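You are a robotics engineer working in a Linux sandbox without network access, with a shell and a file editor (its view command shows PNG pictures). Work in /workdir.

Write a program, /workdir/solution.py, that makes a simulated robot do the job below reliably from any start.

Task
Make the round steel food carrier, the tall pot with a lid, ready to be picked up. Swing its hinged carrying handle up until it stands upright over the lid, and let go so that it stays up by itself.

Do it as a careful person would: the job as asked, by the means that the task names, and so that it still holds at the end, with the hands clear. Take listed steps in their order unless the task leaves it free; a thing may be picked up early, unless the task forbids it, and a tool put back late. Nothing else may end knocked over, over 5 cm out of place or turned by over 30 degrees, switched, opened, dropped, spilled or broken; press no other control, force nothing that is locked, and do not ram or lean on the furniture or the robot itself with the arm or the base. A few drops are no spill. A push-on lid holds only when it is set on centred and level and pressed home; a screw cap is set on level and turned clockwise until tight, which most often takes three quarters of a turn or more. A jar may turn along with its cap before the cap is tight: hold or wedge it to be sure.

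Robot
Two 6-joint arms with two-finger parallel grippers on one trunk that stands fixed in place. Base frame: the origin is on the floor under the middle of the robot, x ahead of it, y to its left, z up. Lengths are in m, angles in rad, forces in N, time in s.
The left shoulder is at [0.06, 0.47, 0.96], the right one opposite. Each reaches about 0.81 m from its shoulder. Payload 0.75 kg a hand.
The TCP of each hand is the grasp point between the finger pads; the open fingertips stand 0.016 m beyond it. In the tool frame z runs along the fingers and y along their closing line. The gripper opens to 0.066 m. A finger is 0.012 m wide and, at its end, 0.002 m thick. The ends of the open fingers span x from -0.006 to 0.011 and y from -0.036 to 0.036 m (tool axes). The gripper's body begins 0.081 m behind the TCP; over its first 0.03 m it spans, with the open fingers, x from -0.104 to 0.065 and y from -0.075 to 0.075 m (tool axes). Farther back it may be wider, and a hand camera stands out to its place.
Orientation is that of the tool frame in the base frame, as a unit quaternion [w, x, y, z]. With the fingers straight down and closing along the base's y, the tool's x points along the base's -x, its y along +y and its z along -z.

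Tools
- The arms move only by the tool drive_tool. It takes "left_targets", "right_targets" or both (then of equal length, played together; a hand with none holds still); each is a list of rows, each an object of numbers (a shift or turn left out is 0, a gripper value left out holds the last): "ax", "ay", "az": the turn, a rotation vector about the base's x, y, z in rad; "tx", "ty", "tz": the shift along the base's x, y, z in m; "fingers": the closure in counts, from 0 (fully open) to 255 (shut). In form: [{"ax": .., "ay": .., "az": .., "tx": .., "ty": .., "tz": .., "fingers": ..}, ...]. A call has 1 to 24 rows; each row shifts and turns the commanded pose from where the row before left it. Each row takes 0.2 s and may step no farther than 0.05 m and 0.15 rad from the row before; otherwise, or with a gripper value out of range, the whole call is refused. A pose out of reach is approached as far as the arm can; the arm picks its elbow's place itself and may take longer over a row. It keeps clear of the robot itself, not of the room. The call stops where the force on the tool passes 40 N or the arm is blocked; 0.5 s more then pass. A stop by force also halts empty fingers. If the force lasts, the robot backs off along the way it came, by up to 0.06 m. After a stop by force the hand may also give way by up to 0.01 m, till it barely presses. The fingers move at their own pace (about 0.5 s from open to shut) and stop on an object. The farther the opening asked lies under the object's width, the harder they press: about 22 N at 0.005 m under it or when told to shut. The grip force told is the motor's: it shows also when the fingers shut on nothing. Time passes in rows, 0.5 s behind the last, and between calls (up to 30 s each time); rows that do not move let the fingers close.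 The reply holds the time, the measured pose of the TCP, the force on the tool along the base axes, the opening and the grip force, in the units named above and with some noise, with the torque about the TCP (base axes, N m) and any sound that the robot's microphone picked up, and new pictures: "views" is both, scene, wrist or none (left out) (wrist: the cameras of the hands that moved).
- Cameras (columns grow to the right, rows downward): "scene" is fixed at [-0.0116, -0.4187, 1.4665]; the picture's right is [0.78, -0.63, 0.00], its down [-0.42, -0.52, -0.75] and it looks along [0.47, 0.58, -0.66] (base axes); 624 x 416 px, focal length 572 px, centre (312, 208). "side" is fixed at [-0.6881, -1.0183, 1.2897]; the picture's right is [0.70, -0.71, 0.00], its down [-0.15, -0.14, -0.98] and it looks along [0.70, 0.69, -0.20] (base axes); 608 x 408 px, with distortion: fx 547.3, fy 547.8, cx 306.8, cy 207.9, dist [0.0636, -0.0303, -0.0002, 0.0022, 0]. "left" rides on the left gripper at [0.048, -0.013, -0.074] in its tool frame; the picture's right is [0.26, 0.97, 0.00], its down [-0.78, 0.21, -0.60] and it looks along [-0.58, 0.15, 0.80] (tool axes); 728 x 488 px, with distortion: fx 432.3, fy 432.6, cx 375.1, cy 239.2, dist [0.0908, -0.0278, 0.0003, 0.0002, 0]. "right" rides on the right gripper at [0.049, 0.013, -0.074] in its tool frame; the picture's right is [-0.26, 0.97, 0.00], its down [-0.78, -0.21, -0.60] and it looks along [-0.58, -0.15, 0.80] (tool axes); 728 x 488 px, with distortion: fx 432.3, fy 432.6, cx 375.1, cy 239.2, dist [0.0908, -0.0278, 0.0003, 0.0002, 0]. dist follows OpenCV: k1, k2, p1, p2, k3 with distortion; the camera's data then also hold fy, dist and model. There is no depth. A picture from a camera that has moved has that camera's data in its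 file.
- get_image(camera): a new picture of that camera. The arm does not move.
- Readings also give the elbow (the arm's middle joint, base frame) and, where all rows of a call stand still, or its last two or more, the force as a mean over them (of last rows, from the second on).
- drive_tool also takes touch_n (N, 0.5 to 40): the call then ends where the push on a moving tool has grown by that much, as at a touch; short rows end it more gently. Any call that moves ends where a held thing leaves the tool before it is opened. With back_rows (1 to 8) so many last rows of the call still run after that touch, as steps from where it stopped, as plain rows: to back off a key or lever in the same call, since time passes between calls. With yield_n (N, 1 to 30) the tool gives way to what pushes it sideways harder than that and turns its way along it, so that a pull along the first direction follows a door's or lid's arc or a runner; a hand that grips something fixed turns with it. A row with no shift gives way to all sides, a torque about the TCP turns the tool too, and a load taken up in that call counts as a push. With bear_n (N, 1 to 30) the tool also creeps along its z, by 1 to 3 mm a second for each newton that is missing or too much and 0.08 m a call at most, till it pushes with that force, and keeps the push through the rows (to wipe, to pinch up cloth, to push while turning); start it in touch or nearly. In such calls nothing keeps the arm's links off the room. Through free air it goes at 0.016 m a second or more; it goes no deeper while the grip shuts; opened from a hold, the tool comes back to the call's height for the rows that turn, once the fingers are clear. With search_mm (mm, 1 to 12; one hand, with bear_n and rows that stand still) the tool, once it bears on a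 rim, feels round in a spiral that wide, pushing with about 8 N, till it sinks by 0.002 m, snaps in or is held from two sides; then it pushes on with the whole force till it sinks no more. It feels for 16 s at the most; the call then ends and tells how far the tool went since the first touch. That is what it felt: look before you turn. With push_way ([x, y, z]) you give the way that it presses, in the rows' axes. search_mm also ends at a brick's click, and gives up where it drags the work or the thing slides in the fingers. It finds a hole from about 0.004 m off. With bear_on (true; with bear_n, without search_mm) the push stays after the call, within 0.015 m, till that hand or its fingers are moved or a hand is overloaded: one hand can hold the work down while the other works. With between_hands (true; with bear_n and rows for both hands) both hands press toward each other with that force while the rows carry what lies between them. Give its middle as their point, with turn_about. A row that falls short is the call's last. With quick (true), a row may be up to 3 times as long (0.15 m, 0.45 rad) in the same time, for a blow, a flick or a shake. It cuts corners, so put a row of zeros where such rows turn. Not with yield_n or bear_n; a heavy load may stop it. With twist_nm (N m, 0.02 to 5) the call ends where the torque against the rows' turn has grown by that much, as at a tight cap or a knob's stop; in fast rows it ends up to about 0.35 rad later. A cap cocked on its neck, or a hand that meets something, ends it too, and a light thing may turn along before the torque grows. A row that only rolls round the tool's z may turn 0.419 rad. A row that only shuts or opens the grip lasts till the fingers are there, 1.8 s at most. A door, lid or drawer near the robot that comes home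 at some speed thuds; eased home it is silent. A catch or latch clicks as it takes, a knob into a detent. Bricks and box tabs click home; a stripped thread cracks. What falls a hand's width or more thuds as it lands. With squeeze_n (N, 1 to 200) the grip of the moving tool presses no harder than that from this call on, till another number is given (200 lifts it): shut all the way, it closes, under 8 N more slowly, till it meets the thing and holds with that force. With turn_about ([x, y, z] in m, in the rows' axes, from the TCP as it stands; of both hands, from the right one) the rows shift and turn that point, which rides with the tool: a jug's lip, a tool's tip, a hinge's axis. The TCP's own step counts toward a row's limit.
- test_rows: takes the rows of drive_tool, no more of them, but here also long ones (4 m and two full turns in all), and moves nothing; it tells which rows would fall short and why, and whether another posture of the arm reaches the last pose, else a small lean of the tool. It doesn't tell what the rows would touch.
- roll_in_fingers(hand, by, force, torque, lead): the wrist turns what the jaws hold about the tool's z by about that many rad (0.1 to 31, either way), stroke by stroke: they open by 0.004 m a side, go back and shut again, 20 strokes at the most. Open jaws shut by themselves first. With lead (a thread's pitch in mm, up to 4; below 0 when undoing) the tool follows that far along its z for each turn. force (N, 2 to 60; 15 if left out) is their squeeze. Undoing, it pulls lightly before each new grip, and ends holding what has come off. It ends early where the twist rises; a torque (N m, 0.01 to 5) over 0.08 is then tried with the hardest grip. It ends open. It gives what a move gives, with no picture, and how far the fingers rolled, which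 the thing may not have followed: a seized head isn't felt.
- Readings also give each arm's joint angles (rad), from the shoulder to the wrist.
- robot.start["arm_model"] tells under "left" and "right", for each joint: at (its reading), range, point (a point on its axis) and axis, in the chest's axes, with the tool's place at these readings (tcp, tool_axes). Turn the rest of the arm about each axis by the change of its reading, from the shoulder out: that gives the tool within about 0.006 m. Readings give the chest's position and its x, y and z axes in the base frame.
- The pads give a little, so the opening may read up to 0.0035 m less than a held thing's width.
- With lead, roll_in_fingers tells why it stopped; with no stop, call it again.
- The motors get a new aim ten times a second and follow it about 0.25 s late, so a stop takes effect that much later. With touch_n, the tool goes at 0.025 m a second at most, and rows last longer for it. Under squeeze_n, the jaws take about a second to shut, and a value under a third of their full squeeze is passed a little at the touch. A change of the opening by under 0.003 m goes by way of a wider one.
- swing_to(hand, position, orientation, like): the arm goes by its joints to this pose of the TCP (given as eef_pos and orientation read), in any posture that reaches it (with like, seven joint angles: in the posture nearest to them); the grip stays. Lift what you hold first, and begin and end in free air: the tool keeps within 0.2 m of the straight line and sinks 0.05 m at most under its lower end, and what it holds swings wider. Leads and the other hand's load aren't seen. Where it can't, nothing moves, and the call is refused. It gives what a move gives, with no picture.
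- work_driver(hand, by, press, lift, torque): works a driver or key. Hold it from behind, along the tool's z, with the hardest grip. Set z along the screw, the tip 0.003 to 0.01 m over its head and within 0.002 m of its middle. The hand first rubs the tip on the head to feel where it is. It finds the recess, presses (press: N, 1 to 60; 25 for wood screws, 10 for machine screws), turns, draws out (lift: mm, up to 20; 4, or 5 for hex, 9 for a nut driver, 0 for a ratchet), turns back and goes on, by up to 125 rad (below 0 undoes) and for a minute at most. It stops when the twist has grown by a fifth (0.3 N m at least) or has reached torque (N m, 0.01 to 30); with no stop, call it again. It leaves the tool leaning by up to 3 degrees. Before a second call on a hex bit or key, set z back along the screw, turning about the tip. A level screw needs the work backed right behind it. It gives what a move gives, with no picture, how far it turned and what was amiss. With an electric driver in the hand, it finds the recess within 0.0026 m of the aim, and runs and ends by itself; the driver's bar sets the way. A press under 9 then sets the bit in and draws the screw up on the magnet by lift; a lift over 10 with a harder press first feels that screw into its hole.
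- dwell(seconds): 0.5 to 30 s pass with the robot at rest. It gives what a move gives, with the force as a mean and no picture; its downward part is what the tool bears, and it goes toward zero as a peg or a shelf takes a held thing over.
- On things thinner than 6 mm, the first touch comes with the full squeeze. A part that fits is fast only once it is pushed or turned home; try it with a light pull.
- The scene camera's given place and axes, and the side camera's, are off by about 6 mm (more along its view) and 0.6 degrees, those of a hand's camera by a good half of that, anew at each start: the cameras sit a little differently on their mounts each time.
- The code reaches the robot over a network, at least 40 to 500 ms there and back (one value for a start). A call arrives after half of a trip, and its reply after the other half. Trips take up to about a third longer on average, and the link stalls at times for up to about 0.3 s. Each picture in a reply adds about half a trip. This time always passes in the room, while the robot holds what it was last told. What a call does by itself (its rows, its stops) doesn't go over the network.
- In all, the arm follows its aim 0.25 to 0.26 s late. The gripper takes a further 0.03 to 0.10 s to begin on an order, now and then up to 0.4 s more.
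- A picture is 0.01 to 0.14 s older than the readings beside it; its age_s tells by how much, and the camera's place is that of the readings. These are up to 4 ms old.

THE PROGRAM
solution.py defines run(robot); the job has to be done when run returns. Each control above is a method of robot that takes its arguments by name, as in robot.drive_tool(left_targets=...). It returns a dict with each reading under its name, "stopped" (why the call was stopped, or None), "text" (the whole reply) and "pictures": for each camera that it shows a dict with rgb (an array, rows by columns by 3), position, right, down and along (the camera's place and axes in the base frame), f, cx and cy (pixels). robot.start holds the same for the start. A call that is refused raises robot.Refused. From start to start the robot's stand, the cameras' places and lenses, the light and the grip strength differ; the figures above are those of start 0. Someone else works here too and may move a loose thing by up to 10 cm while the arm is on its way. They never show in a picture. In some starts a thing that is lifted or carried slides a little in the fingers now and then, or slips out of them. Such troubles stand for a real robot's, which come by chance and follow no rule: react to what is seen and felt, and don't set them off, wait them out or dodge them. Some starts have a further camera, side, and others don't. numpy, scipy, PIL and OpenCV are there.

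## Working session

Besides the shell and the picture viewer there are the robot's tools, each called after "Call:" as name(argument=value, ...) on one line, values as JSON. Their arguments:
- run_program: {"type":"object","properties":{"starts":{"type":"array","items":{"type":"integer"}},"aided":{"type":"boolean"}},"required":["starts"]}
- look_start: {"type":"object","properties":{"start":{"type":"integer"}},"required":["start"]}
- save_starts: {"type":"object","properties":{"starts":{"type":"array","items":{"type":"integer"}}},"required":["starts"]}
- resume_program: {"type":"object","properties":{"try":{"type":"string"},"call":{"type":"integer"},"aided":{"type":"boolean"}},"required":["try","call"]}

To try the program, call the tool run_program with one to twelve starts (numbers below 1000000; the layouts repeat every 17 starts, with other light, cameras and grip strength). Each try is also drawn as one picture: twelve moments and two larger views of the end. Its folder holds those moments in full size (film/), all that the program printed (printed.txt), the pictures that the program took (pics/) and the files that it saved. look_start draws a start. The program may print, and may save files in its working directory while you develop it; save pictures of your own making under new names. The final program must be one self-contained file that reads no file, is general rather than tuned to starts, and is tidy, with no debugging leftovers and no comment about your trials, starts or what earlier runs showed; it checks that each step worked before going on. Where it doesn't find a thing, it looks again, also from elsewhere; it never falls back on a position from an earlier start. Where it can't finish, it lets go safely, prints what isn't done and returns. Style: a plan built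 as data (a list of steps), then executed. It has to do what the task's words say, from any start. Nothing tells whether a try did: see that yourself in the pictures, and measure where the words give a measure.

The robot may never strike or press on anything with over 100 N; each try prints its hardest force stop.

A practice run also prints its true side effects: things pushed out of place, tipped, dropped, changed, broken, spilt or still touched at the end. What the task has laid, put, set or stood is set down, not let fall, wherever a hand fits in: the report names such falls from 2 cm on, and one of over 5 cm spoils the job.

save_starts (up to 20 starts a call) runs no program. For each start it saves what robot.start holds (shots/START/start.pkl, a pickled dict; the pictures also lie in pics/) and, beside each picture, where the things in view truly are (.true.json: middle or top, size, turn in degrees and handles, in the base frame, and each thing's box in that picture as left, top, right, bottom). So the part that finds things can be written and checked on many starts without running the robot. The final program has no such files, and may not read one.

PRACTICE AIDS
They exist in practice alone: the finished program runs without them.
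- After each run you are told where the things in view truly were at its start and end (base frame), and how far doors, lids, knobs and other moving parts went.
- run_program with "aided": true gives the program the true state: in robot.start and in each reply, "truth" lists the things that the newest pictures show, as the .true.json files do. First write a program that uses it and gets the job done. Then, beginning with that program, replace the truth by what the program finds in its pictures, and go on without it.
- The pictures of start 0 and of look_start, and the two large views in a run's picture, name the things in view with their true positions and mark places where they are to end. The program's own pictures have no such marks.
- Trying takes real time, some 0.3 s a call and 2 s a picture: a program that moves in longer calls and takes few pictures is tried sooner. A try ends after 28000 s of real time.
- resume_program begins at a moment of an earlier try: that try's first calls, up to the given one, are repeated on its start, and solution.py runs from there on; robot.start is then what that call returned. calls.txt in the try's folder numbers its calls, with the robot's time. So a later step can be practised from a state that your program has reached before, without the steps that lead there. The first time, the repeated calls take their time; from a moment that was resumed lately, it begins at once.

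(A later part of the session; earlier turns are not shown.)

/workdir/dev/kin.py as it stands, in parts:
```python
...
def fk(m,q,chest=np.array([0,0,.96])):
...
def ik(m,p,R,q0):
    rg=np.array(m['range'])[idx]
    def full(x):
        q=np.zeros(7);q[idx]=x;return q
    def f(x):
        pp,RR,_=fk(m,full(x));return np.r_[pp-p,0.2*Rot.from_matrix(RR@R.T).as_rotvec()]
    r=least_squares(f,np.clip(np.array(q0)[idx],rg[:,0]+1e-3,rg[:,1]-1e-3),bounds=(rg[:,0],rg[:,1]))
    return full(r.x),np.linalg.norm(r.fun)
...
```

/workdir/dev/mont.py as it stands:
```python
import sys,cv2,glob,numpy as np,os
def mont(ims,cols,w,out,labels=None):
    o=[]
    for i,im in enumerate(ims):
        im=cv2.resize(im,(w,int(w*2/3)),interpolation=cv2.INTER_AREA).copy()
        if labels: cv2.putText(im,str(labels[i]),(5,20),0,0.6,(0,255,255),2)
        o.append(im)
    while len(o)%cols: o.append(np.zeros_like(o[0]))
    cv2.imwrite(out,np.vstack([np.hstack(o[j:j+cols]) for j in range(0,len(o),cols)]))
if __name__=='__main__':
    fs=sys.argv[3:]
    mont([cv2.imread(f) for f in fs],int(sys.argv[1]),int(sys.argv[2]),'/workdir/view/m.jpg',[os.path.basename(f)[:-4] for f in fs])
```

Call:
run_program(starts=[0,1,5,7,9,13], aided=true)

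```text
start 0: the program ran to its end; ended at 60 s after 54 calls; force stops 0; side effects: none; picture: runs/005_start0/film.png
truly, at the start (base frame, m): food carrier handle middle [0.421, -0.05, 0.843], turned to 114.0 degrees (shut 114.0, open 0.0); food carrier lid middle [0.48, -0.05, 0.907], turned -90.0 degrees; steel food carrier middle [0.48, -0.05, 0.818], turned -90.0 degrees; hex nut middle [0.64, -0.012, 0.754], turned -53.0 degrees; steel sleeve middle [0.641, 0.231, 0.768], turned 128.0 degrees; washer middle [0.653, 0.011, 0.751], turned -42.0 degrees; cone bolt middle [0.668, 0.133, 0.756], turned 47.0 degrees; hex nut middle [0.666, -0.017, 0.762], turned -59.0 degrees; steel sleeve middle [0.652, 0.243, 0.771], turned 48.0 degrees; steel sleeve middle [0.664, 0.208, 0.757], turned -96.0 degrees; washer middle [0.628, -0.102, 0.753], turned -49.0 degrees; washer middle [0.63, -0.104, 0.755], turned -87.0 degrees; buried steel sleeve middle [0.654, 0.24, 0.757], turned 64.0 degrees; washer middle [0.638, -0.09, 0.751], turned -52.0 degrees; washer middle [0.626, -0.108, 0.751], turned -47.0 degrees; hex nut middle [0.679, -0.009, 0.754], turned -75.0 degrees
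truly, at the end (base frame, m): food carrier handle middle [0.426, -0.048, 0.843], turned to 114.0 degrees (shut 114.0, open 0.0); food carrier lid middle [0.485, -0.049, 0.907], turned -92.0 degrees; steel food carrier middle [0.485, -0.049, 0.818], turned -92.0 degrees; hex nut middle [0.646, -0.07, 0.762], turned -65.0 degrees; washer middle [0.627, -0.07, 0.755], turned -67.0 degrees; washer middle [0.63, -0.104, 0.755], turned -87.0 degrees; washer middle [0.626, -0.068, 0.753], turned -34.0 degrees; washer middle [0.628, -0.102, 0.753], turned -49.0 degrees; hex nut middle [0.636, -0.127, 0.756], turned -35.0 degrees; hex nut middle [0.643, -0.052, 0.754], turned -66.0 degrees; washer middle [0.626, -0.108, 0.751], turned -47.0 degrees; hex nut middle [0.65, -0.072, 0.754], turned -52.0 degrees; washer middle [0.638, -0.09, 0.751], turned -52.0 degrees; washer middle [0.622, -0.023, 0.751], turned -62.0 degrees; washer middle [0.65, -0.109, 0.753], turned -39.0 degrees; hex nut middle [0.666, -0.017, 0.762], turned -59.0 degrees
truly, parts that move: food carrier handle turns from 114 (shut) to 0 (open) degrees: 114 at the start, 114 to 114 on the way, 114 at the end
ol; the commanded pose is now the measured one [0.378, -0.0514, 0.8323] 0.0 [0.485, -0.049, 0.869] [-0.03, -1.0, 0.0] 114.0
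arc100 right None [0.3763, -0.0527, 0.845] 0.0 [0.485, -0.049, 0.869] [-0.03, -1.0, 0.0] 114.0
arc90 right None [0.3716, -0.0519, 0.8717] 0.0 [0.485, -0.049, 0.869] [-0.03, -1.0, 0.0] 114.0
obs left None None None [0.485, -0.049, 0.869] [-0.03, -1.0, 0.0] 114.0
arc75 right None [0.3774, -0.0531, 0.8973] 0.0 [0.485, -0.049, 0.869] [-0.03, -1.0, 0.0] 114.0
arc60 right None [0.3864, -0.0505, 0.9232] 0.0 [0.485, -0.049, 0.869] [-0.03, -1.0, 0.0] 114.0
obs left None None None [0.485, -0.049, 0.869] [-0.03, -1.0, 0.0] 114.0
arc45 right None [0.4044, -0.0509, 0.9439] 0.0 [0.485, -0.049, 0.869] [-0.03, -1.0, 0.0] 114.0
arc30 right None [0.4245, -0.05, 0.9636] 0.0 [0.485, -0.049, 0.869] [-0.03, -1.0, 0.0] 114.0
obs left None None None [0.485, -0.049, 0.869] [-0.03, -1.0, 0.0] 114.0
arc20 right None [0.4404, -0.0526, 0.9801] 0.0 [0.485, -0.049, 0.869] [-0.03, -1.0, 0.0] 114.0
arc10 right None [0.457, -0.0529, 0.9787] 0.0 [0.485, -0.049, 0.869] [-0.03, -1.0, 0.0] 114.0
obs left None None None [0.485, -0.049, 0.869] [-0.03, -1.0, 0.0] 114.0
arc5 right None [0.4666, -0.0513, 0.9751] 0.0 [0.485, -0.049, 0.869] [-0.03, -1.0, 0.0] 114.0
obs left None None None [0.485, -0.049, 0.869] [-0.03, -1.0, 0.0] 114.0
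arc0 right None [0.4742, -0.0524, 0.9741] 0.0 [0.485, -0.049, 0.869] [-0.03, -1.0, 0.0] 114.0
obs left None None None [0.485, -0.049, 0.869] [-0.03, -1.0, 0.0] 114.0
fix right None [0.637, -0.0512, 0.9668] 0.0 [0.485, -0.049, 0.869] [-0.03, -1.0, 0.0] 114.0
obs left None None None [0.485, -0.049, 0.869] [-0.03, -1.0, 0.0] 114.0
fix right None [0.6375, -0.0509, 0.9703] 0.0 [0.485, -0.049, 0.869] [-0.03, -1.0, 0.0] 114.0
obs left None None None [0.485, -0.049, 0.869] [-0.03, -1.0, 0.0] 114.0
fix right None [0.6376, -0.0511, 0.9699] 0.0 [0.485, -0.049, 0.869] [-0.03, -1.0, 0.0] 114.0
obs left None None None [0.485, -0.049, 0.869] [-0.03, -1.0, 0.0] 114.0
cage right None [0.638, -0.0514, 0.9689] 0.016 [0.485, -0.049, 0.869] [-0.03, -1.0, 0.0] 114.0
obs left None None None [0.485, -0.049, 0.869] [-0.03, -1.0, 0.0] 114.0
open right None [0.6379, -0.0515, 0.9681] 0.0663 [0.485, -0.049, 0.869] [-0.03, -1.0, 0.0] 114.0
obs left None None None [0.485, -0.049, 0.869] [-0.03, -1.0, 0.0] 114.0
back right None [0.5698, -0.0809, 1.0396] 0.0663 [0.485, -0.049, 0.869] [-0.03, -1.0, 0.0] 114.0
obs left None None None [0.485, -0.049, 0.869] [-0.03, -1.0, 0.0] 114.0

start 1: the program ran to its end; ended at 67 s after 52 calls; force stops 0; side effects: none; picture: runs/005_start1/film.png
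truly, at the start (base frame, m): food carrier handle middle [0.471, 0.05, 0.843], turned to 114.0 degrees (shut 114.0, open 0.0); food carrier lid middle [0.53, 0.05, 0.907], turned -90.0 degrees; steel food carrier middle [0.53, 0.05, 0.818], turned -90.0 degrees
truly, at the end (base frame, m): food carrier handle middle [0.523, 0.046, 0.934], turned to -0.8 degrees (shut 114.0, open 0.0); food carrier lid middle [0.522, 0.046, 0.907], turned -93.0 degrees; steel food carrier middle [0.522, 0.046, 0.818], turned -93.0 degrees; washer middle [0.678, -0.05, 0.755], turned -54.0 degrees; washer middle [0.676, -0.048, 0.753], turned -67.0 degrees; washer middle [0.677, -0.047, 0.751], turned -84.0 degrees; hex nut middle [0.686, -0.027, 0.756], turned -35.0 degrees; washer middle [0.696, -0.063, 0.751], turned -45.0 degrees; washer middle [0.708, -0.105, 0.751], turned -44.0 degrees; washer middle [0.707, -0.082, 0.753], turned -87.0 degrees; washer middle [0.712, -0.104, 0.753], turned -46.0 degrees; washer middle [0.676, -0.008, 0.751], turned -47.0 degrees; washer middle [0.687, -0.027, 0.751], turned -37.0 degrees; washer middle [0.718, -0.126, 0.755], turned -68.0 degrees; washer middle [0.68, -0.004, 0.755], turned -87.0 degrees; washer middle [0.678, -0.002, 0.753], turned -49.0 degrees
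truly, parts that move: food carrier handle turns from 114 (shut) to 0 (open) degrees: 114 at the start, -4.7 to 114 on the way, -0.8 at the end
 [0.4328, 0.0517, 0.8313] 0.027 [0.53, 0.05, 0.869] [0.0, -1.0, 0.0] 114.0
obs right None None None [0.53, 0.05, 0.869] [0.0, -1.0, 0.0] 114.0
shut left None [0.4331, 0.0513, 0.8305] 0.0077 [0.53, 0.05, 0.869] [0.0, -1.0, 0.0] 113.8
arc108 left None [0.4314, 0.0532, 0.8317] 0.0077 [0.529, 0.05, 0.869] [-0.02, -1.0, 0.0] 113.3
arc100 left None [0.4253, 0.0541, 0.8498] 0.0077 [0.529, 0.05, 0.869] [-0.02, -1.0, 0.0] 102.4
arc90 left None [0.4215, 0.0541, 0.8692] 0.0077 [0.527, 0.05, 0.869] [-0.03, -1.0, 0.0] 91.7
obs right None None None [0.527, 0.05, 0.869] [-0.03, -1.0, 0.0] 91.6
arc75 left None [0.4243, 0.0506, 0.8964] 0.0076 [0.526, 0.049, 0.869] [0.0, -1.0, 0.0] 76.1
arc60 left None [0.4384, 0.0489, 0.9246] 0.0059 [0.526, 0.047, 0.869] [0.0, -1.0, 0.0] 57.7
obs right None None None [0.526, 0.047, 0.869] [0.0, -1.0, 0.0] 57.5
arc45 left None [0.4522, 0.05, 0.9422] 0.0059 [0.525, 0.047, 0.869] [-0.01, -1.0, 0.0] 44.7
arc30 left None [0.4742, 0.0536, 0.966] 0.0059 [0.512, 0.049, 0.869] [-0.08, -1.0, 0.0] 20.3
obs right None None None [0.511, 0.049, 0.869] [-0.09, -1.0, 0.0] 20.1
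arc20 left None [0.4892, 0.0504, 0.9742] 0.0056 [0.486, 0.046, 0.871] [-0.03, -1.0, 0.02] -2.0
arc10 left None [0.5092, 0.0507, 0.9734] 0.0056 [0.502, 0.048, 0.87] [-0.03, -1.0, 0.02] -4.7
obs right None None None [0.502, 0.048, 0.87] [-0.03, -1.0, 0.02] -4.6
arc5 left None [0.5151, 0.0519, 0.9734] 0.0056 [0.509, 0.049, 0.87] [-0.03, -1.0, 0.01] -4.1
obs right None None None [0.509, 0.05, 0.87] [-0.03, -1.0, 0.01] -3.8
arc0 left None [0.5248, 0.0536, 0.9743] 0.0056 [0.521, 0.05, 0.871] [-0.04, -1.0, 0.02] -2.4
obs right None None None [0.522, 0.05, 0.871] [-0.04, -1.0, 0.02] -2.4
fix left None [0.5251, 0.0524, 0.974] 0.0055 [0.522, 0.049, 0.871] [-0.05, -1.0, 0.02] -2.4
obs right None None None [0.522, 0.049, 0.871] [-0.05, -1.0, 0.02] -2.4
fix left None [0.5215, 0.0479, 0.9721] 0.0056 [0.522, 0.046, 0.869] [-0.05, -1.0, 0.0] -0.9
obs right None None None [0.522, 0.046, 0.869] [-0.05, -1.0, 0.0] -0.8
cage left None [0.5219, 0.0502, 0.9708] 0.0156 [0.522, 0.046, 0.869] [-0.05, -1.0, 0.0] -0.8
obs right None None None [0.522, 0.046, 0.869] [-0.05, -1.0, 0.0] -0.8
open left None [0.5227, 0.051, 0.9716] 0.0659 [0.522, 0.046, 0.869] [-0.05, -1.0, 0.0] -0.8
obs right None None None [0.522, 0.046, 0.869] [-0.05, -1.0, 0.0] -0.8
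back left None [0.4521, 0.0777, 1.0634] 0.0659 [0.522, 0.046, 0.869] [-0.05, -1.0, 0.0] -0.8
obs right None None None [0.522, 0.046, 0.869] [-0.05, -1.0, 0.0] -0.8

start 5: the program ran to its end; ended at 60 s after 52 calls; force stops 0; side effects: none; picture: runs/005_start5/film.png
truly, at the start (base frame, m): food carrier handle middle [0.471, 0.0, 0.843], turned to 114.0 degrees (shut 114.0, open 0.0); food carrier lid middle [0.53, 0.0, 0.907], turned -90.0 degrees; steel food carrier middle [0.53, 0.0, 0.818], turned -90.0 degrees
truly, at the end (base frame, m): food carrier handle middle [0.524, 0.01, 0.934], turned to 0.3 degrees (shut 114.0, open 0.0); food carrier lid middle [0.524, 0.01, 0.907], turned -88.0 degrees; steel food carrier middle [0.524, 0.01, 0.818], turned -88.0 degrees; steel sleeve middle [0.691, 0.281, 0.768], turned 128.0 degrees; steel sleeve middle [0.702, 0.293, 0.771], turned 48.0 degrees; washer middle [0.672, 0.027, 0.751], turned -62.0 degrees; cone bolt middle [0.722, 0.271, 0.761], turned -95.0 degrees; hex nut middle [0.69, 0.038, 0.754], turned -53.0 degrees; washer middle [0.703, 0.061, 0.751], turned -42.0 degrees; steel sleeve middle [0.699, 0.359, 0.764], turned 114.0 degrees; cone bolt middle [0.743, 0.308, 0.771], turned 74.0 degrees; cone bolt middle [0.754, 0.144, 0.763], turned 24.0 degrees; hex nut middle [0.716, 0.033, 0.762], turned -59.0 degrees; steel sleeve middle [0.755, 0.222, 0.757], turned 127.0 degrees; steel sleeve middle [0.682, 0.4, 0.763], turned -65.0 degrees; washer middle [0.676, -0.018, 0.753], turned -34.0 degrees
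truly, parts that move: food carrier handle turns from 114 (shut) to 0 (open) degrees: 114 at the start, -5.5 to 114 on the way, 0.3 at the end
0
at right None [0.4333, -0.0025, 0.8313] 0.027 [0.53, 0.0, 0.869] [0.0, -1.0, 0.0] 114.0
obs left None None None [0.53, 0.0, 0.869] [0.0, -1.0, 0.0] 114.0
shut right None [0.4339, -0.0016, 0.8319] 0.0082 [0.53, 0.0, 0.869] [0.0, -1.0, 0.0] 114.0
arc108 right None [0.4332, -0.0047, 0.8308] 0.0066 [0.528, 0.001, 0.869] [0.03, -1.0, 0.0] 114.0
arc100 right None [0.4263, -0.0053, 0.8466] 0.0062 [0.526, 0.002, 0.869] [0.04, -1.0, 0.0] 104.2
arc90 right None [0.4227, -0.004, 0.8701] 0.006 [0.526, 0.002, 0.869] [0.03, -1.0, 0.0] 90.7
obs left None None None [0.526, 0.002, 0.869] [0.03, -1.0, 0.0] 90.6
arc75 right None [0.4233, 0.0002, 0.8964] 0.0059 [0.522, 0.004, 0.869] [0.0, -1.0, 0.0] 75.2
arc60 right None [0.4353, 0.0025, 0.9236] 0.0057 [0.522, 0.005, 0.869] [-0.02, -1.0, 0.0] 57.7
obs left None None None [0.521, 0.005, 0.869] [-0.02, -1.0, 0.0] 57.6
arc45 right None [0.453, 0.0007, 0.9441] 0.0053 [0.521, 0.005, 0.869] [0.0, -1.0, 0.0] 41.8
arc30 right None [0.4743, -0.0039, 0.9711] 0.0058 [0.485, 0.0, 0.869] [0.07, -1.0, 0.0] 4.2
obs left None None None [0.485, 0.0, 0.869] [0.07, -1.0, 0.0] 4.1
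arc20 right None [0.4891, -0.0009, 0.9711] 0.0058 [0.487, 0.002, 0.869] [0.04, -1.0, 0.0] -3.3
arc10 right None [0.5073, -0.0009, 0.971] 0.0058 [0.501, 0.002, 0.869] [0.0, -1.0, 0.0] -5.5
obs left None None None [0.501, 0.002, 0.869] [0.0, -1.0, 0.0] -5.4
arc5 right None [0.5171, -0.0028, 0.9724] 0.0058 [0.514, 0.002, 0.87] [0.01, -1.0, -0.02] -3.2
obs left None None None [0.515, 0.002, 0.87] [0.02, -1.0, -0.02] -2.7
arc0 right None [0.5247, -0.0016, 0.9743] 0.0058 [0.525, 0.005, 0.872] [0.03, -1.0, -0.04] -1.5
obs left None None None [0.525, 0.005, 0.872] [0.04, -1.0, -0.04] -1.7
fix right None [0.5248, 0.0009, 0.9736] 0.0058 [0.525, 0.007, 0.871] [0.04, -1.0, -0.03] -1.8
obs left None None None [0.525, 0.007, 0.871] [0.04, -1.0, -0.03] -1.8
fix right None [0.5219, 0.0031, 0.9728] 0.0058 [0.524, 0.008, 0.87] [0.04, -1.0, -0.02] -1.3
obs left None None None [0.524, 0.008, 0.87] [0.04, -1.0, -0.02] -1.3
cage right None [0.5195, 0.0043, 0.972] 0.0157 [0.524, 0.01, 0.869] [0.04, -1.0, 0.0] 0.3
obs left None None None [0.524, 0.01, 0.869] [0.04, -1.0, 0.0] 0.3
open right None [0.5197, 0.0043, 0.9716] 0.0656 [0.524, 0.01, 0.869] [0.04, -1.0, 0.0] 0.3
obs left None None None [0.524, 0.01, 0.869] [0.04, -1.0, 0.0] 0.3
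back right None [0.4524, -0.028, 1.0636] 0.0656 [0.524, 0.01, 0.869] [0.04, -1.0, 0.0] 0.3
obs left None None None [0.524, 0.01, 0.869] [0.04, -1.0, 0.0] 0.3

start 7: the program ran to its end; ended at 53 s after 54 calls; force stops 0; side effects: none; picture: runs/005_start7/film.png
truly, at the start (base frame, m): food carrier handle middle [0.471, 0.05, 0.843], turned to 114.0 degrees (shut 114.0, open 0.0); food carrier lid middle [0.53, 0.05, 0.907], turned -90.0 degrees; steel food carrier middle [0.53, 0.05, 0.818], turned -90.0 degrees
truly, at the end (base frame, m): food carrier handle middle [0.454, 0.062, 0.843], turned to 114.0 degrees (shut 114.0, open 0.0); food carrier lid middle [0.513, 0.055, 0.907], turned -96.0 degrees; steel food carrier middle [0.513, 0.055, 0.818], turned -96.0 degrees; washer middle [0.678, -0.05, 0.755], turned -54.0 degrees; washer middle [0.676, -0.048, 0.753], turned -67.0 degrees; washer middle [0.677, -0.047, 0.751], turned -84.0 degrees; hex nut middle [0.686, -0.028, 0.756], turned -35.0 degrees; washer middle [0.696, -0.063, 0.751], turned -45.0 degrees; washer middle [0.708, -0.105, 0.751], turned -44.0 degrees; washer middle [0.707, -0.082, 0.753], turned -87.0 degrees; washer middle [0.712, -0.105, 0.753], turned -46.0 degrees; washer middle [0.676, -0.008, 0.751], turned -47.0 degrees; washer middle [0.687, -0.027, 0.751], turned -37.0 degrees; washer middle [0.718, -0.126, 0.755], turned -68.0 degrees; washer middle [0.68, -0.004, 0.755], turned -87.0 degrees; washer middle [0.678, -0.002, 0.753], turned -49.0 degrees
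truly, parts that move: food carrier handle turns from 114 (shut) to 0 (open) degrees: 114 at the start, -6.9 to 114 on the way, 114 at the end
0.831] 0.0087 [0.53, 0.05, 0.869] [0.0, -1.0, 0.0] 111.0
arc108 left None [0.4319, 0.0531, 0.8284] 0.0086 [0.53, 0.05, 0.869] [-0.03, -1.0, 0.0] 112.5
arc100 left None [0.4254, 0.0545, 0.8501] 0.0083 [0.53, 0.049, 0.869] [-0.05, -1.0, 0.0] 100.4
arc90 left None [0.4229, 0.0518, 0.8739] 0.0083 [0.529, 0.048, 0.869] [-0.04, -1.0, 0.0] 87.4
obs right None None None [0.529, 0.048, 0.869] [-0.04, -1.0, 0.0] 87.4
arc75 left None [0.4234, 0.0521, 0.8933] 0.0083 [0.528, 0.048, 0.869] [-0.06, -1.0, 0.0] 77.6
arc60 left None [0.4379, 0.0489, 0.9231] 0.0082 [0.53, 0.046, 0.869] [-0.07, -1.0, 0.0] 60.5
obs right None None None [0.53, 0.046, 0.869] [-0.07, -1.0, 0.0] 60.4
arc45 left None [0.4512, 0.0487, 0.9439] 0.0082 [0.53, 0.047, 0.869] [-0.08, -1.0, 0.0] 47.6
arc30 left None [0.4772, 0.054, 0.9716] 0.0083 [0.523, 0.051, 0.87] [-0.15, -0.99, 0.01] 24.2
obs right None None None [0.52, 0.053, 0.869] [-0.14, -0.99, 0.0] 22.7
arc20 left None [0.4902, 0.0528, 0.9793] 0.0083 [0.513, 0.055, 0.869] [-0.11, -0.99, 0.0] 11.0
arc10 left None [0.5081, 0.0509, 0.9817] 0.0083 [0.513, 0.055, 0.869] [-0.11, -0.99, 0.0] 1.6
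obs right None None None [0.513, 0.055, 0.869] [-0.11, -0.99, 0.0] 1.5
arc5 left None [0.5179, 0.05, 0.9814] 0.0083 [0.513, 0.055, 0.869] [-0.11, -0.99, 0.0] -3.5
obs right None None None [0.513, 0.055, 0.869] [-0.11, -0.99, 0.0] -3.6
arc0 left None [0.5245, 0.0495, 0.9812] 0.0083 [0.513, 0.055, 0.869] [-0.11, -0.99, 0.0] -6.8
obs right None None None [0.513, 0.055, 0.869] [-0.11, -0.99, 0.0] -6.9
fix left None [0.5205, 0.0508, 0.979] 0.0082 [0.513, 0.055, 0.869] [-0.11, -0.99, 0.0] -3.2
obs right None None None [0.513, 0.055, 0.869] [-0.11, -0.99, 0.0] -2.6
fix left None [0.5126, 0.0522, 0.9732] 0.0055 [0.513, 0.055, 0.869] [-0.11, -0.99, 0.0] 3.8
obs right None None None [0.513, 0.055, 0.869] [-0.11, -0.99, 0.0] 4.1
fix left None [0.5148, 0.0521, 0.9728] 0.0053 [0.513, 0.055, 0.869] [-0.11, -0.99, 0.0] 3.0
obs right None None None [0.513, 0.055, 0.869] [-0.11, -0.99, 0.0] 3.0
cage left None [0.5158, 0.0529, 0.9668] 0.0153 [0.513, 0.055, 0.869] [-0.11, -0.99, 0.0] 2.9
obs right None None None [0.513, 0.055, 0.869] [-0.11, -0.99, 0.0] 2.9
open left None [0.516, 0.0534, 0.966] 0.0658 [0.513, 0.055, 0.869] [-0.11, -0.99, 0.0] 2.9
obs right None None None [0.513, 0.055, 0.869] [-0.11, -0.99, 0.0] 2.9
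back left None [0.4468, 0.0799, 1.0395] 0.0658 [0.513, 0.055, 0.869] [-0.11, -0.99, 0.0] 114.0
obs right None None None [0.513, 0.055, 0.869] [-0.11, -0.99, 0.0] 114.0

start 9: the program ran to its end; ended at 58 s after 50 calls; force stops 0; side effects: none; picture: runs/005_start9/film.png
truly, at the start (base frame, m): food carrier handle middle [0.421, -0.05, 0.843], turned to 114.0 degrees (shut 114.0, open 0.0); food carrier lid middle [0.48, -0.05, 0.907], turned -90.0 degrees; steel food carrier middle [0.48, -0.05, 0.818], turned -90.0 degrees; washer middle [0.628, -0.15, 0.755], turned -54.0 degrees; washer middle [0.626, -0.148, 0.753], turned -67.0 degrees
truly, at the end (base frame, m): food carrier handle middle [0.46, -0.056, 0.934], turned to 1.4 degrees (shut 114.0, open 0.0); food carrier lid middle [0.461, -0.056, 0.907], turned -87.0 degrees; steel food carrier middle [0.461, -0.056, 0.818], turned -87.0 degrees; steel sleeve middle [0.641, 0.231, 0.768], turned 128.0 degrees; steel sleeve middle [0.652, 0.243, 0.771], turned 48.0 degrees; steel sleeve middle [0.672, 0.244, 0.771], turned 42.0 degrees; washer middle [0.622, -0.023, 0.751], turned -62.0 degrees; cone bolt middle [0.672, 0.222, 0.761], turned -95.0 degrees; steel sleeve middle [0.674, 0.261, 0.772], turned -126.0 degrees; hex nut middle [0.64, -0.012, 0.754], turned -53.0 degrees; washer middle [0.653, 0.011, 0.751], turned -42.0 degrees; steel sleeve middle [0.649, 0.309, 0.764], turned 114.0 degrees; buried steel sleeve middle [0.672, 0.277, 0.763], turned 101.0 degrees; buried steel sleeve middle [0.663, 0.29, 0.757], turned 86.0 degrees; cone bolt middle [0.693, 0.258, 0.771], turned 74.0 degrees; cone bolt middle [0.704, 0.094, 0.763], turned 24.0 degrees
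truly, parts that move: food carrier handle turns from 114 (shut) to 0 (open) degrees: 114 at the start, -6.5 to 114 on the way, 1.4 at the end
48, -0.05, 0.869] [0.0, -1.0, 0.0] 114.0
pre right None [0.3698, -0.0554, 0.8383] 0.0269 [0.48, -0.05, 0.869] [0.0, -1.0, 0.0] 114.0
at right None [0.3829, -0.0525, 0.8317] 0.0269 [0.48, -0.05, 0.869] [0.0, -1.0, 0.0] 114.0
obs left None None None [0.48, -0.05, 0.869] [0.0, -1.0, 0.0] 114.0
shut right None [0.383, -0.0512, 0.8303] 0.0078 [0.481, -0.05, 0.869] [0.0, -1.0, 0.0] 110.5
arc108 right None [0.3813, -0.0541, 0.8296] 0.0078 [0.479, -0.051, 0.869] [0.03, -1.0, 0.0] 111.1
arc100 right None [0.3751, -0.053, 0.853] 0.0078 [0.479, -0.05, 0.869] [0.02, -1.0, 0.0] 98.1
arc90 right None [0.3733, -0.051, 0.8738] 0.0078 [0.479, -0.05, 0.869] [0.01, -1.0, 0.0] 87.1
obs left None None None [0.479, -0.05, 0.869] [0.01, -1.0, 0.0] 87.1
arc75 right None [0.3738, -0.0524, 0.8951] 0.0078 [0.477, -0.05, 0.869] [0.04, -1.0, 0.0] 76.0
arc60 right None [0.3857, -0.0507, 0.9235] 0.0078 [0.477, -0.05, 0.869] [0.04, -1.0, 0.0] 59.8
obs left None None None [0.477, -0.05, 0.869] [0.04, -1.0, 0.0] 59.7
arc45 right None [0.4032, -0.0493, 0.9453] 0.0078 [0.477, -0.05, 0.869] [0.04, -1.0, 0.0] 45.4
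arc30 right None [0.4251, -0.0505, 0.9637] 0.0078 [0.475, -0.051, 0.869] [0.06, -1.0, 0.0] 30.0
obs left None None None [0.475, -0.051, 0.869] [0.06, -1.0, 0.0] 30.0
arc20 right None [0.4411, -0.0543, 0.977] 0.0078 [0.461, -0.056, 0.869] [0.05, -1.0, 0.0] 12.0
arc10 right None [0.4591, -0.0533, 0.9802] 0.0078 [0.461, -0.056, 0.869] [0.05, -1.0, 0.0] 2.4
obs left None None None [0.461, -0.056, 0.869] [0.05, -1.0, 0.0] 2.2
arc5 right None [0.4697, -0.0529, 0.9801] 0.0078 [0.461, -0.056, 0.869] [0.05, -1.0, 0.0] -3.0
obs left None None None [0.461, -0.056, 0.869] [0.05, -1.0, 0.0] -3.0
arc0 right None [0.4761, -0.0524, 0.9798] 0.0078 [0.461, -0.056, 0.869] [0.05, -1.0, 0.0] -6.4
obs left None None None [0.461, -0.056, 0.869] [0.05, -1.0, 0.0] -6.5
fix right None [0.4715, -0.0511, 0.978] 0.0083 [0.461, -0.056, 0.869] [0.05, -1.0, 0.0] -2.7
obs left None None None [0.461, -0.056, 0.869] [0.05, -1.0, 0.0] 0.3
cage right None [0.4634, -0.0485, 0.9721] 0.0153 [0.461, -0.056, 0.869] [0.05, -1.0, 0.0] 1.2
obs left None None None [0.461, -0.056, 0.869] [0.05, -1.0, 0.0] 1.3
open right None [0.4622, -0.0486, 0.9712] 0.0659 [0.461, -0.056, 0.869] [0.05, -1.0, 0.0] 1.4
obs left None None None [0.461, -0.056, 0.869] [0.05, -1.0, 0.0] 1.4
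back right None [0.3953, -0.0743, 1.0487] 0.0659 [0.461, -0.056, 0.869] [0.05, -1.0, 0.0] 1.4
obs left None None None [0.461, -0.056, 0.869] [0.05, -1.0, 0.0] 1.4

start 13: the program ran to its end; ended at 53 s after 50 calls; force stops 0; side effects: none; picture: runs/005_start13/film.png
truly, at the start (base frame, m): food carrier handle middle [0.471, 0.0, 0.843], turned to 114.0 degrees (shut 114.0, open 0.0); food carrier lid middle [0.53, 0.0, 0.907], turned -90.0 degrees; steel food carrier middle [0.53, 0.0, 0.818], turned -90.0 degrees
truly, at the end (base frame, m): food carrier handle middle [0.534, 0.011, 0.934], turned to 0.6 degrees (shut 114.0, open 0.0); food carrier lid middle [0.535, 0.011, 0.907], turned -88.0 degrees; steel food carrier middle [0.535, 0.011, 0.818], turned -88.0 degrees; steel sleeve middle [0.691, 0.281, 0.768], turned 128.0 degrees; steel sleeve middle [0.702, 0.293, 0.771], turned 48.0 degrees; cone bolt middle [0.718, 0.183, 0.756], turned 47.0 degrees; steel sleeve middle [0.722, 0.294, 0.771], turned 42.0 degrees; washer middle [0.672, 0.027, 0.751], turned -62.0 degrees; cone bolt middle [0.722, 0.271, 0.761], turned -95.0 degrees; steel sleeve middle [0.736, 0.225, 0.757], turned 127.0 degrees; hex nut middle [0.69, 0.038, 0.754], turned -53.0 degrees; washer middle [0.703, 0.061, 0.751], turned -42.0 degrees; steel sleeve middle [0.699, 0.359, 0.764], turned 114.0 degrees; washer middle [0.677, -0.02, 0.755], turned -67.0 degrees; washer middle [0.676, -0.018, 0.753], turned -34.0 degrees; washer middle [0.679, -0.054, 0.755], turned -87.0 degrees
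truly, parts that move: food carrier handle turns from 114 (shut) to 0 (open) degrees: 114 at the start, -4.6 to 114 on the way, 0.6 at the end
0.53, 0.0, 0.869] [0.0, -1.0, 0.0] 114.0
pre right None [0.42, -0.0055, 0.84] 0.027 [0.53, 0.0, 0.869] [0.0, -1.0, 0.0] 114.0
at right None [0.4288, 0.0005, 0.8328] 0.027 [0.533, 0.001, 0.869] [-0.03, -1.0, 0.0] 114.0
obs left None None None [0.533, 0.001, 0.869] [-0.03, -1.0, 0.0] 114.0
shut right None [0.4335, -0.0009, 0.8317] 0.0053 [0.533, 0.001, 0.869] [-0.03, -1.0, 0.0] 114.0
arc108 right None [0.4318, -0.0043, 0.8318] 0.0053 [0.532, 0.001, 0.869] [0.01, -1.0, 0.0] 114.0
arc100 right None [0.4262, -0.0069, 0.8441] 0.005 [0.531, 0.001, 0.869] [0.02, -1.0, 0.0] 106.4
arc90 right None [0.4216, -0.0029, 0.8709] 0.005 [0.53, 0.003, 0.869] [-0.01, -1.0, 0.0] 90.4
obs left None None None [0.53, 0.003, 0.869] [-0.01, -1.0, 0.0] 90.4
arc75 right None [0.4248, 0.002, 0.8967] 0.005 [0.529, 0.006, 0.869] [-0.04, -1.0, 0.0] 75.0
arc60 right None [0.4371, 0.0016, 0.9227] 0.0048 [0.529, 0.006, 0.869] [-0.04, -1.0, 0.0] 57.8
obs left None None None [0.529, 0.006, 0.869] [-0.04, -1.0, 0.0] 57.7
arc45 right None [0.4546, -0.0015, 0.9423] 0.0047 [0.528, 0.007, 0.869] [-0.01, -1.0, 0.0] 42.0
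arc30 right None [0.4718, -0.0004, 0.9722] 0.0054 [0.469, 0.011, 0.871] [0.02, -1.0, -0.02] -4.6
obs left None None None [0.472, 0.011, 0.871] [0.02, -1.0, -0.02] -2.8
arc20 right None [0.4907, -0.0041, 0.9711] 0.005 [0.495, 0.006, 0.87] [0.03, -1.0, -0.01] -2.8
arc10 right None [0.5071, -0.0018, 0.9709] 0.005 [0.513, 0.009, 0.871] [0.03, -1.0, -0.02] -2.6
obs left None None None [0.514, 0.01, 0.871] [0.03, -1.0, -0.02] -2.6
arc5 right None [0.5161, -0.0006, 0.9746] 0.0049 [0.522, 0.01, 0.875] [0.03, -1.0, -0.02] -2.2
obs left None None None [0.522, 0.01, 0.875] [0.03, -1.0, -0.02] -2.2
arc0 right None [0.5252, -0.0026, 0.9738] 0.005 [0.534, 0.009, 0.874] [0.03, -1.0, -0.03] -0.6
obs left None None None [0.534, 0.009, 0.874] [0.03, -1.0, -0.03] -2.2
fix right None [0.5247, -0.0011, 0.9701] 0.005 [0.534, 0.009, 0.87] [0.03, -1.0, -0.02] -0.2
obs left None None None [0.534, 0.009, 0.87] [0.03, -1.0, -0.02] -0.2
cage right None [0.5231, -0.0003, 0.9693] 0.0151 [0.535, 0.011, 0.869] [0.03, -1.0, 0.0] 0.6
obs left None None None [0.535, 0.011, 0.869] [0.03, -1.0, 0.0] 0.6
open right None [0.523, -0.0005, 0.9694] 0.0654 [0.535, 0.011, 0.869] [0.03, -1.0, 0.0] 0.6
obs left None None None [0.535, 0.011, 0.869] [0.03, -1.0, 0.0] 0.6
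back right None [0.4565, -0.0269, 1.0641] 0.0654 [0.535, 0.011, 0.869] [0.03, -1.0, 0.0] 0.6
obs left None None None [0.535, 0.011, 0.869] [0.03, -1.0, 0.0] 0.6
```

```bash
cd /workdir; sed -n '18,30p' runs/005_start0/printed.txt | cut -c1-330; cat > dev/fric.py <<'E'
from kin import *
import glob,sys
np.set_printoptions(precision=1,suppress=True,linewidth=170)
for run in sys.argv[1:]:
    L=pickle.load(open(f'/workdir/runs/{run}/log.pkl','rb'));S=L[0][2];prev={h:np.array(S[h+'_joint angles']) for h in ('left','right')}
    print(run)
    for tag,h,r,cmd in L[1:]:
        if h+'_eef_pos' not in r: continue
        m=S['arm_model'][h];q=np.array(r[h+'_joint angles'])
        p,R,_=fk(m,q);pm=np.array(r[h+'_eef_pos']);o=r[h+'_orientation'];Rm=Rot.from_quat(o[1:]+o[:1]).as_matrix()
        qc,e=ik(m,cmd[h][0]+p-pm,cmd[h][1]@Rm.T@R,q)
        print(f'{tag:8s}',h[0],'dq',np.round(1000*(q-prev[h])[idx]).astype(int),'e',1000*(qc-q)[idx],'fk',1000*(p-pm),'lag',1000*(cmd[h][0]-pm));prev[h]=q
E
cd dev; python3 fric.py 005_start13
```

```text
obs left None None None [0.48, -0.05, 0.869] [0.0, -1.0, 0.0] 114.0
pre right None [0.28, -0.09, 0.9042] 0.0661 [0.48, -0.05, 0.869] [0.0, -1.0, 0.0] 114.0
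pre0.1 right None [0.304, -0.0793, 0.8728] 0.0661 [0.48, -0.05, 0.869] [0.0, -1.0, 0.0] 114.0
pre0.06 right None [0.3386, -0.0644, 0.857] 0.0661 [0.48, -0.05, 0.869] [0.0, -1.0, 0.0] 114.0
pre0.03 right None [0.362, -0.0577, 0.8419] 0.0661 [0.48, -0.05, 0.869] [0.0, -1.0, 0.0] 114.0
obs left None None None [0.48, -0.05, 0.869] [0.0, -1.0, 0.0] 114.0
pre right None [0.3708, -0.0555, 0.8394] 0.0272 [0.48, -0.05, 0.869] [0.0, -1.0, 0.0] 114.0
at right None [0.3812, -0.0522, 0.8328] 0.0272 [0.48, -0.05, 0.869] [0.0, -1.0, 0.0] 114.0
obs left None None None [0.48, -0.05, 0.869] [0.0, -1.0, 0.0] 114.0
shut right None [0.3815, -0.0497, 0.8324] 0.0085 [0.484, -0.049, 0.869] [-0.03, -1.0, 0.0] 114.0
arc108 right stopped in row 2 (right hand): the held thing left the tool; the commanded pose is now the measured one [0.378, -0.0514, 0.8323] 0.0 [0.485, -0.049, 0.869] [-0.03, -1.0, 0.0] 114.0
arc100 right None [0.3763, -0.0527, 0.845] 0.0 [0.485, -0.049, 0.869] [-0.03, -1.0, 0.0] 114.0
arc90 right None [0.3716, -0.0519, 0.8717] 0.0 [0.485, -0.049, 0.869] [-0.03, -1.0, 0.0] 114.0
005_start13
survey   l dq [ -206  -223   300   164  -192 -1186] e [ 10.8 -28.1  21.5 -18.  -23.2   6.2] fk [-0.   0.2 -0.2] lag [-2.5  1.1  4.5]
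survey   r dq [ -343  -208   480   162  -383 -1325] e [  8.1 -29.1  19.4 -17.3 -26.1   4.2] fk [0.2 0.1 0.1] lag [-1.1 -1.2  5.6]
obs      l dq [-249  185   -2  265 -267 -741] e [  5.1   1.6   3.6 -12.3 -42.2  -0.3] fk [ 0.2 -0.1 -0.1] lag [ 6.5 -2.1 -1.5]
swing    r dq [  403    48    61  2384 -2352   -38] e [ 2.5 -2.9 -4.1  4.6 -7.2 -3.6] fk [-0.1 -0.1  0. ] lag [-1.5  0.1  2.1]
free     r dq [  -2  110 -215  119 -191 -187] e [ -5.4  -3.1 -14.4   2.7  -1.3  -6.5] fk [ 0.3 -0.1 -0.4] lag [2.8 0.2 6.8]
free     r dq [ 17 -81 185 -79 192 145] e [  1.8 -40.7   0.5  -6.6   9.2   6.9] fk [ 0.2  0.2 -0.4] lag [-1.6 -1.9 21.8]
free     r dq [ 16 -71 116 -80  44 166] e [  1.1 -37.7  -1.9  -7.8   4.3   1.1] fk [ 0.4 -0.3 -0.6] lag [-1.  -2.3 20.2]
free     r dq [ -45   -6  -79  216  -77 -297] e [ -8.6 -22.2 -20.2   7.9  -4.7 -15.8] fk [ 0.1 -0.1  0.4] lag [ 2.8 -1.6 18. ]
free     r dq [  89 -111  175 -185  -14  214] e [  5.9 -39.7   9.6 -12.7   1.   10.7] fk [ 0.2 -0.3 -0.5] lag [-2.8 -4.4 14.9]
free     r dq [-257   71  -49  250  314 -246] e [ -4.3  -2.1 -15.2   5.2   5.9  -7.1] fk [-0.2 -0.3 -0.4] lag [3.  1.9 8.2]
free     r dq [ 201    6   22 -405 -232  369] e [ 12.5 -35.5   6.  -25.1  -6.8  21.2] fk [-0.   0.1 -0.3] lag [-3.9 -2.6 16.5]
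free     r dq [-12  -2 -66 119 -35 -89] e [ -3.   -2.7 -16.6   5.2  -3.7  -2.5] fk [ 0.  -0.1  0.3] lag [1.7 1.2 7.2]
free     r dq [  -9  208 -326  122 -186 -154] e [ -5.   -3.5 -14.1   2.7  -3.6  -7.9] fk [ 0.3 -0.2 -0.2] lag [ 2.5 -0.3  6.8]
free     r dq [ -23 -137  256 -169  192  103] e [ -5.6 -46.9  14.  -13.8  13.6   6.4] fk [ 0.4 -0.2  0.9] lag [ 0.2 -6.8 20. ]
pre      r dq [ 219  276  355 -908   75 1107] e [  1.2  -3.2   3.5 -17.7  -4.2  12.3] fk [-0.4  0.1 -0.6] lag [0.1 0.7 2.8]
pre0.1   r dq [-42 126 -88 -31  28   5] e [ -6.4  -6.1 -13.6  -1.5   5.3 -11.3] fk [-0.3  0.4 -0.3] lag [3.8 3.5 6.9]
pre0.06  r dq [ -77   91 -118  -21   61  -37] e [-3.9 -6.8 -9.4 -8.8  1.2  1.2] fk [ 0.3 -0.4 -0.1] lag [3.2 3.  7.5]
pre0.03  r dq [-44  71 -77 -32  29   2] e [ -3.   -5.6 -12.5  -8.3   0.7  -1.2] fk [ 0.3 -0.2 -0.2] lag [3.4 3.8 8. ]
pre      r dq [ -9  21 -28  -7   0  -5] e [ -5.1  -5.5 -12.6  -4.5   7.8  -3.9] fk [ 0.6 -0.3  0. ] lag [3.6 3.6 7. ]
at       r dq [-15  33 -42  -3  25 -14] e [-10.2  -2.1 -15.1  -2.3   2.4  -5.6] fk [ 0.1 -0.2 -0.2] lag [6.8 1.1 6.4]
shut     r dq [-9  5 -7  2  5  5] e [-1.2 -8.1 -5.4 -8.5 -1.2 -5.4] fk [-0.3 -0.3 -0.4] lag [2.1 2.5 7.5]
arc108   r dq [  0 -10   9  26   2 -33] e [  6.3 -32.   -1.9  18.   -0.8 -26.9] fk [-0.2 -0.1 -0.2] lag [-1.5  4.7 17.7]
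arc100   r dq [   5  -44    3  124    9 -114] e [  9.9 -50.2  -1.6  -1.4   5.2 -13.5] fk [-0.1  0.  -0.2] lag [-2.7  9.5 29.4]
arc90    r dq [   2  -64    0   96   21 -101] e [  7.3 -46.4 -12.2  -8.5   6.3 -10.9] fk [ 0.3 -0.3 -0.5] lag [-0.6 10.4 31.9]
arc75    r dq [ -12  -46  -42  155   20 -169] e [  2.  -49.3 -16.5   6.2  -1.  -25.4] fk [-0.3  0.1 -0.1] lag [ 1.8  6.3 34.7]
arc60    r dq [ -33  -31  -73  202   -8 -225] e [ -0.7 -52.9 -12.5   5.2  -3.2 -25.9] fk [ 0.2 -0.1  0.5] lag [ 2.1  2.6 35.9]
arc45    r dq [ -44   -5  -89  198  -25 -229] e [  1.1 -56.2 -10.1  -4.6  -1.3  -6.6] fk [-0.1  0.1 -0.3] lag [ 1.1  2.1 38.5]
arc30    r dq [ -38   -4 -113  166  -45 -180] e [ -5.  -33.8 -13.1  -4.8   6.5  -7.3] fk [-0.3  0.6  0.7] lag [ 3.8  0.4 27.3]
arc20    r dq [ -44   39  -79  108  -25 -131] e [ -1.4 -22.9 -24.1  -4.6  -0.7   2.3] fk [ 0.2 -0.2 -0.7] lag [ 3.6  2.4 24.8]
arc10    r dq [ -30   57 -119   96  -57  -97] e [ -1.1 -23.9 -26.8  -8.3  -1.1   3.5] fk [ 0.6 -0.5  0.2] lag [ 3.9  2.1 27.1]
arc5     r dq [-14  30 -69  40 -35 -51] e [ -4.2 -29.3 -15.9  -4.3   8.8   2. ] fk [ 0.4 -0.5 -0.5] lag [ 4.1  0.7 27. ]
arc0     r dq [-19  24 -51  49 -24 -49] e [ -2.4 -30.8 -13.6 -10.6  13.4   5.2] fk [-0.5  0.1  0.3] lag [ 3.9  1.2 28.1]
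fix      r dq [  4   2  16 -21  22  23] e [ -0.8 -45.4  -2.9  -3.    5.3  -1. ] fk [-0.1  0.1 -0.4] lag [ 0.6 -0.3 31.8]
cage     r dq [ 3  0  1 -2 -3  0] e [ -3.2 -45.   -5.   -4.7   6.3  -1.2] fk [ 0.  -0.1 -0.2] lag [ 2.2 -1.1 32.6]
open     r dq [ 0  0 -1  0 -2  0] e [ -3.2 -45.2  -3.6  -5.9   9.2   0.3] fk [ 0.1 -0.1 -0.1] lag [ 2.3 -0.9 32.5]
back     r dq [  75 -290  181  -23 -122   29] e [  3.3 -56.9  18.8  -3.4   7.1   5.9] fk [ 0.6 -0.4  0.2] lag [-6.  -5.5 26.5]
```

```bash
cd /workdir; cat > dev/showlog.py <<'E'
import pickle,sys
from mont import *
run=sys.argv[1];L=pickle.load(open(f'/workdir/runs/{run}/log.pkl','rb'))
ims=[];lab=[]
for i,(tag,h,r,*_) in enumerate(L):
    for c,p in (r.get('pictures') or {}).items():
        ims.append(p['rgb'][:,:,::-1]);lab.append(f'{len(lab)}:{i} {tag} {c}')
sel=eval(sys.argv[2]) if len(sys.argv)>2 else range(len(ims))
print(len(ims))
mont([ims[i] for i in sel],4,450,'/workdir/view/m.jpg',[lab[i] for i in sel])
E
cd dev; python3 showlog.py 005_start7 "[4,5,7,8,9,10,11,12,13,14,15,16,-12,-8,-7,-6,-5,-4,-3,-1]"
```

```text
38
```

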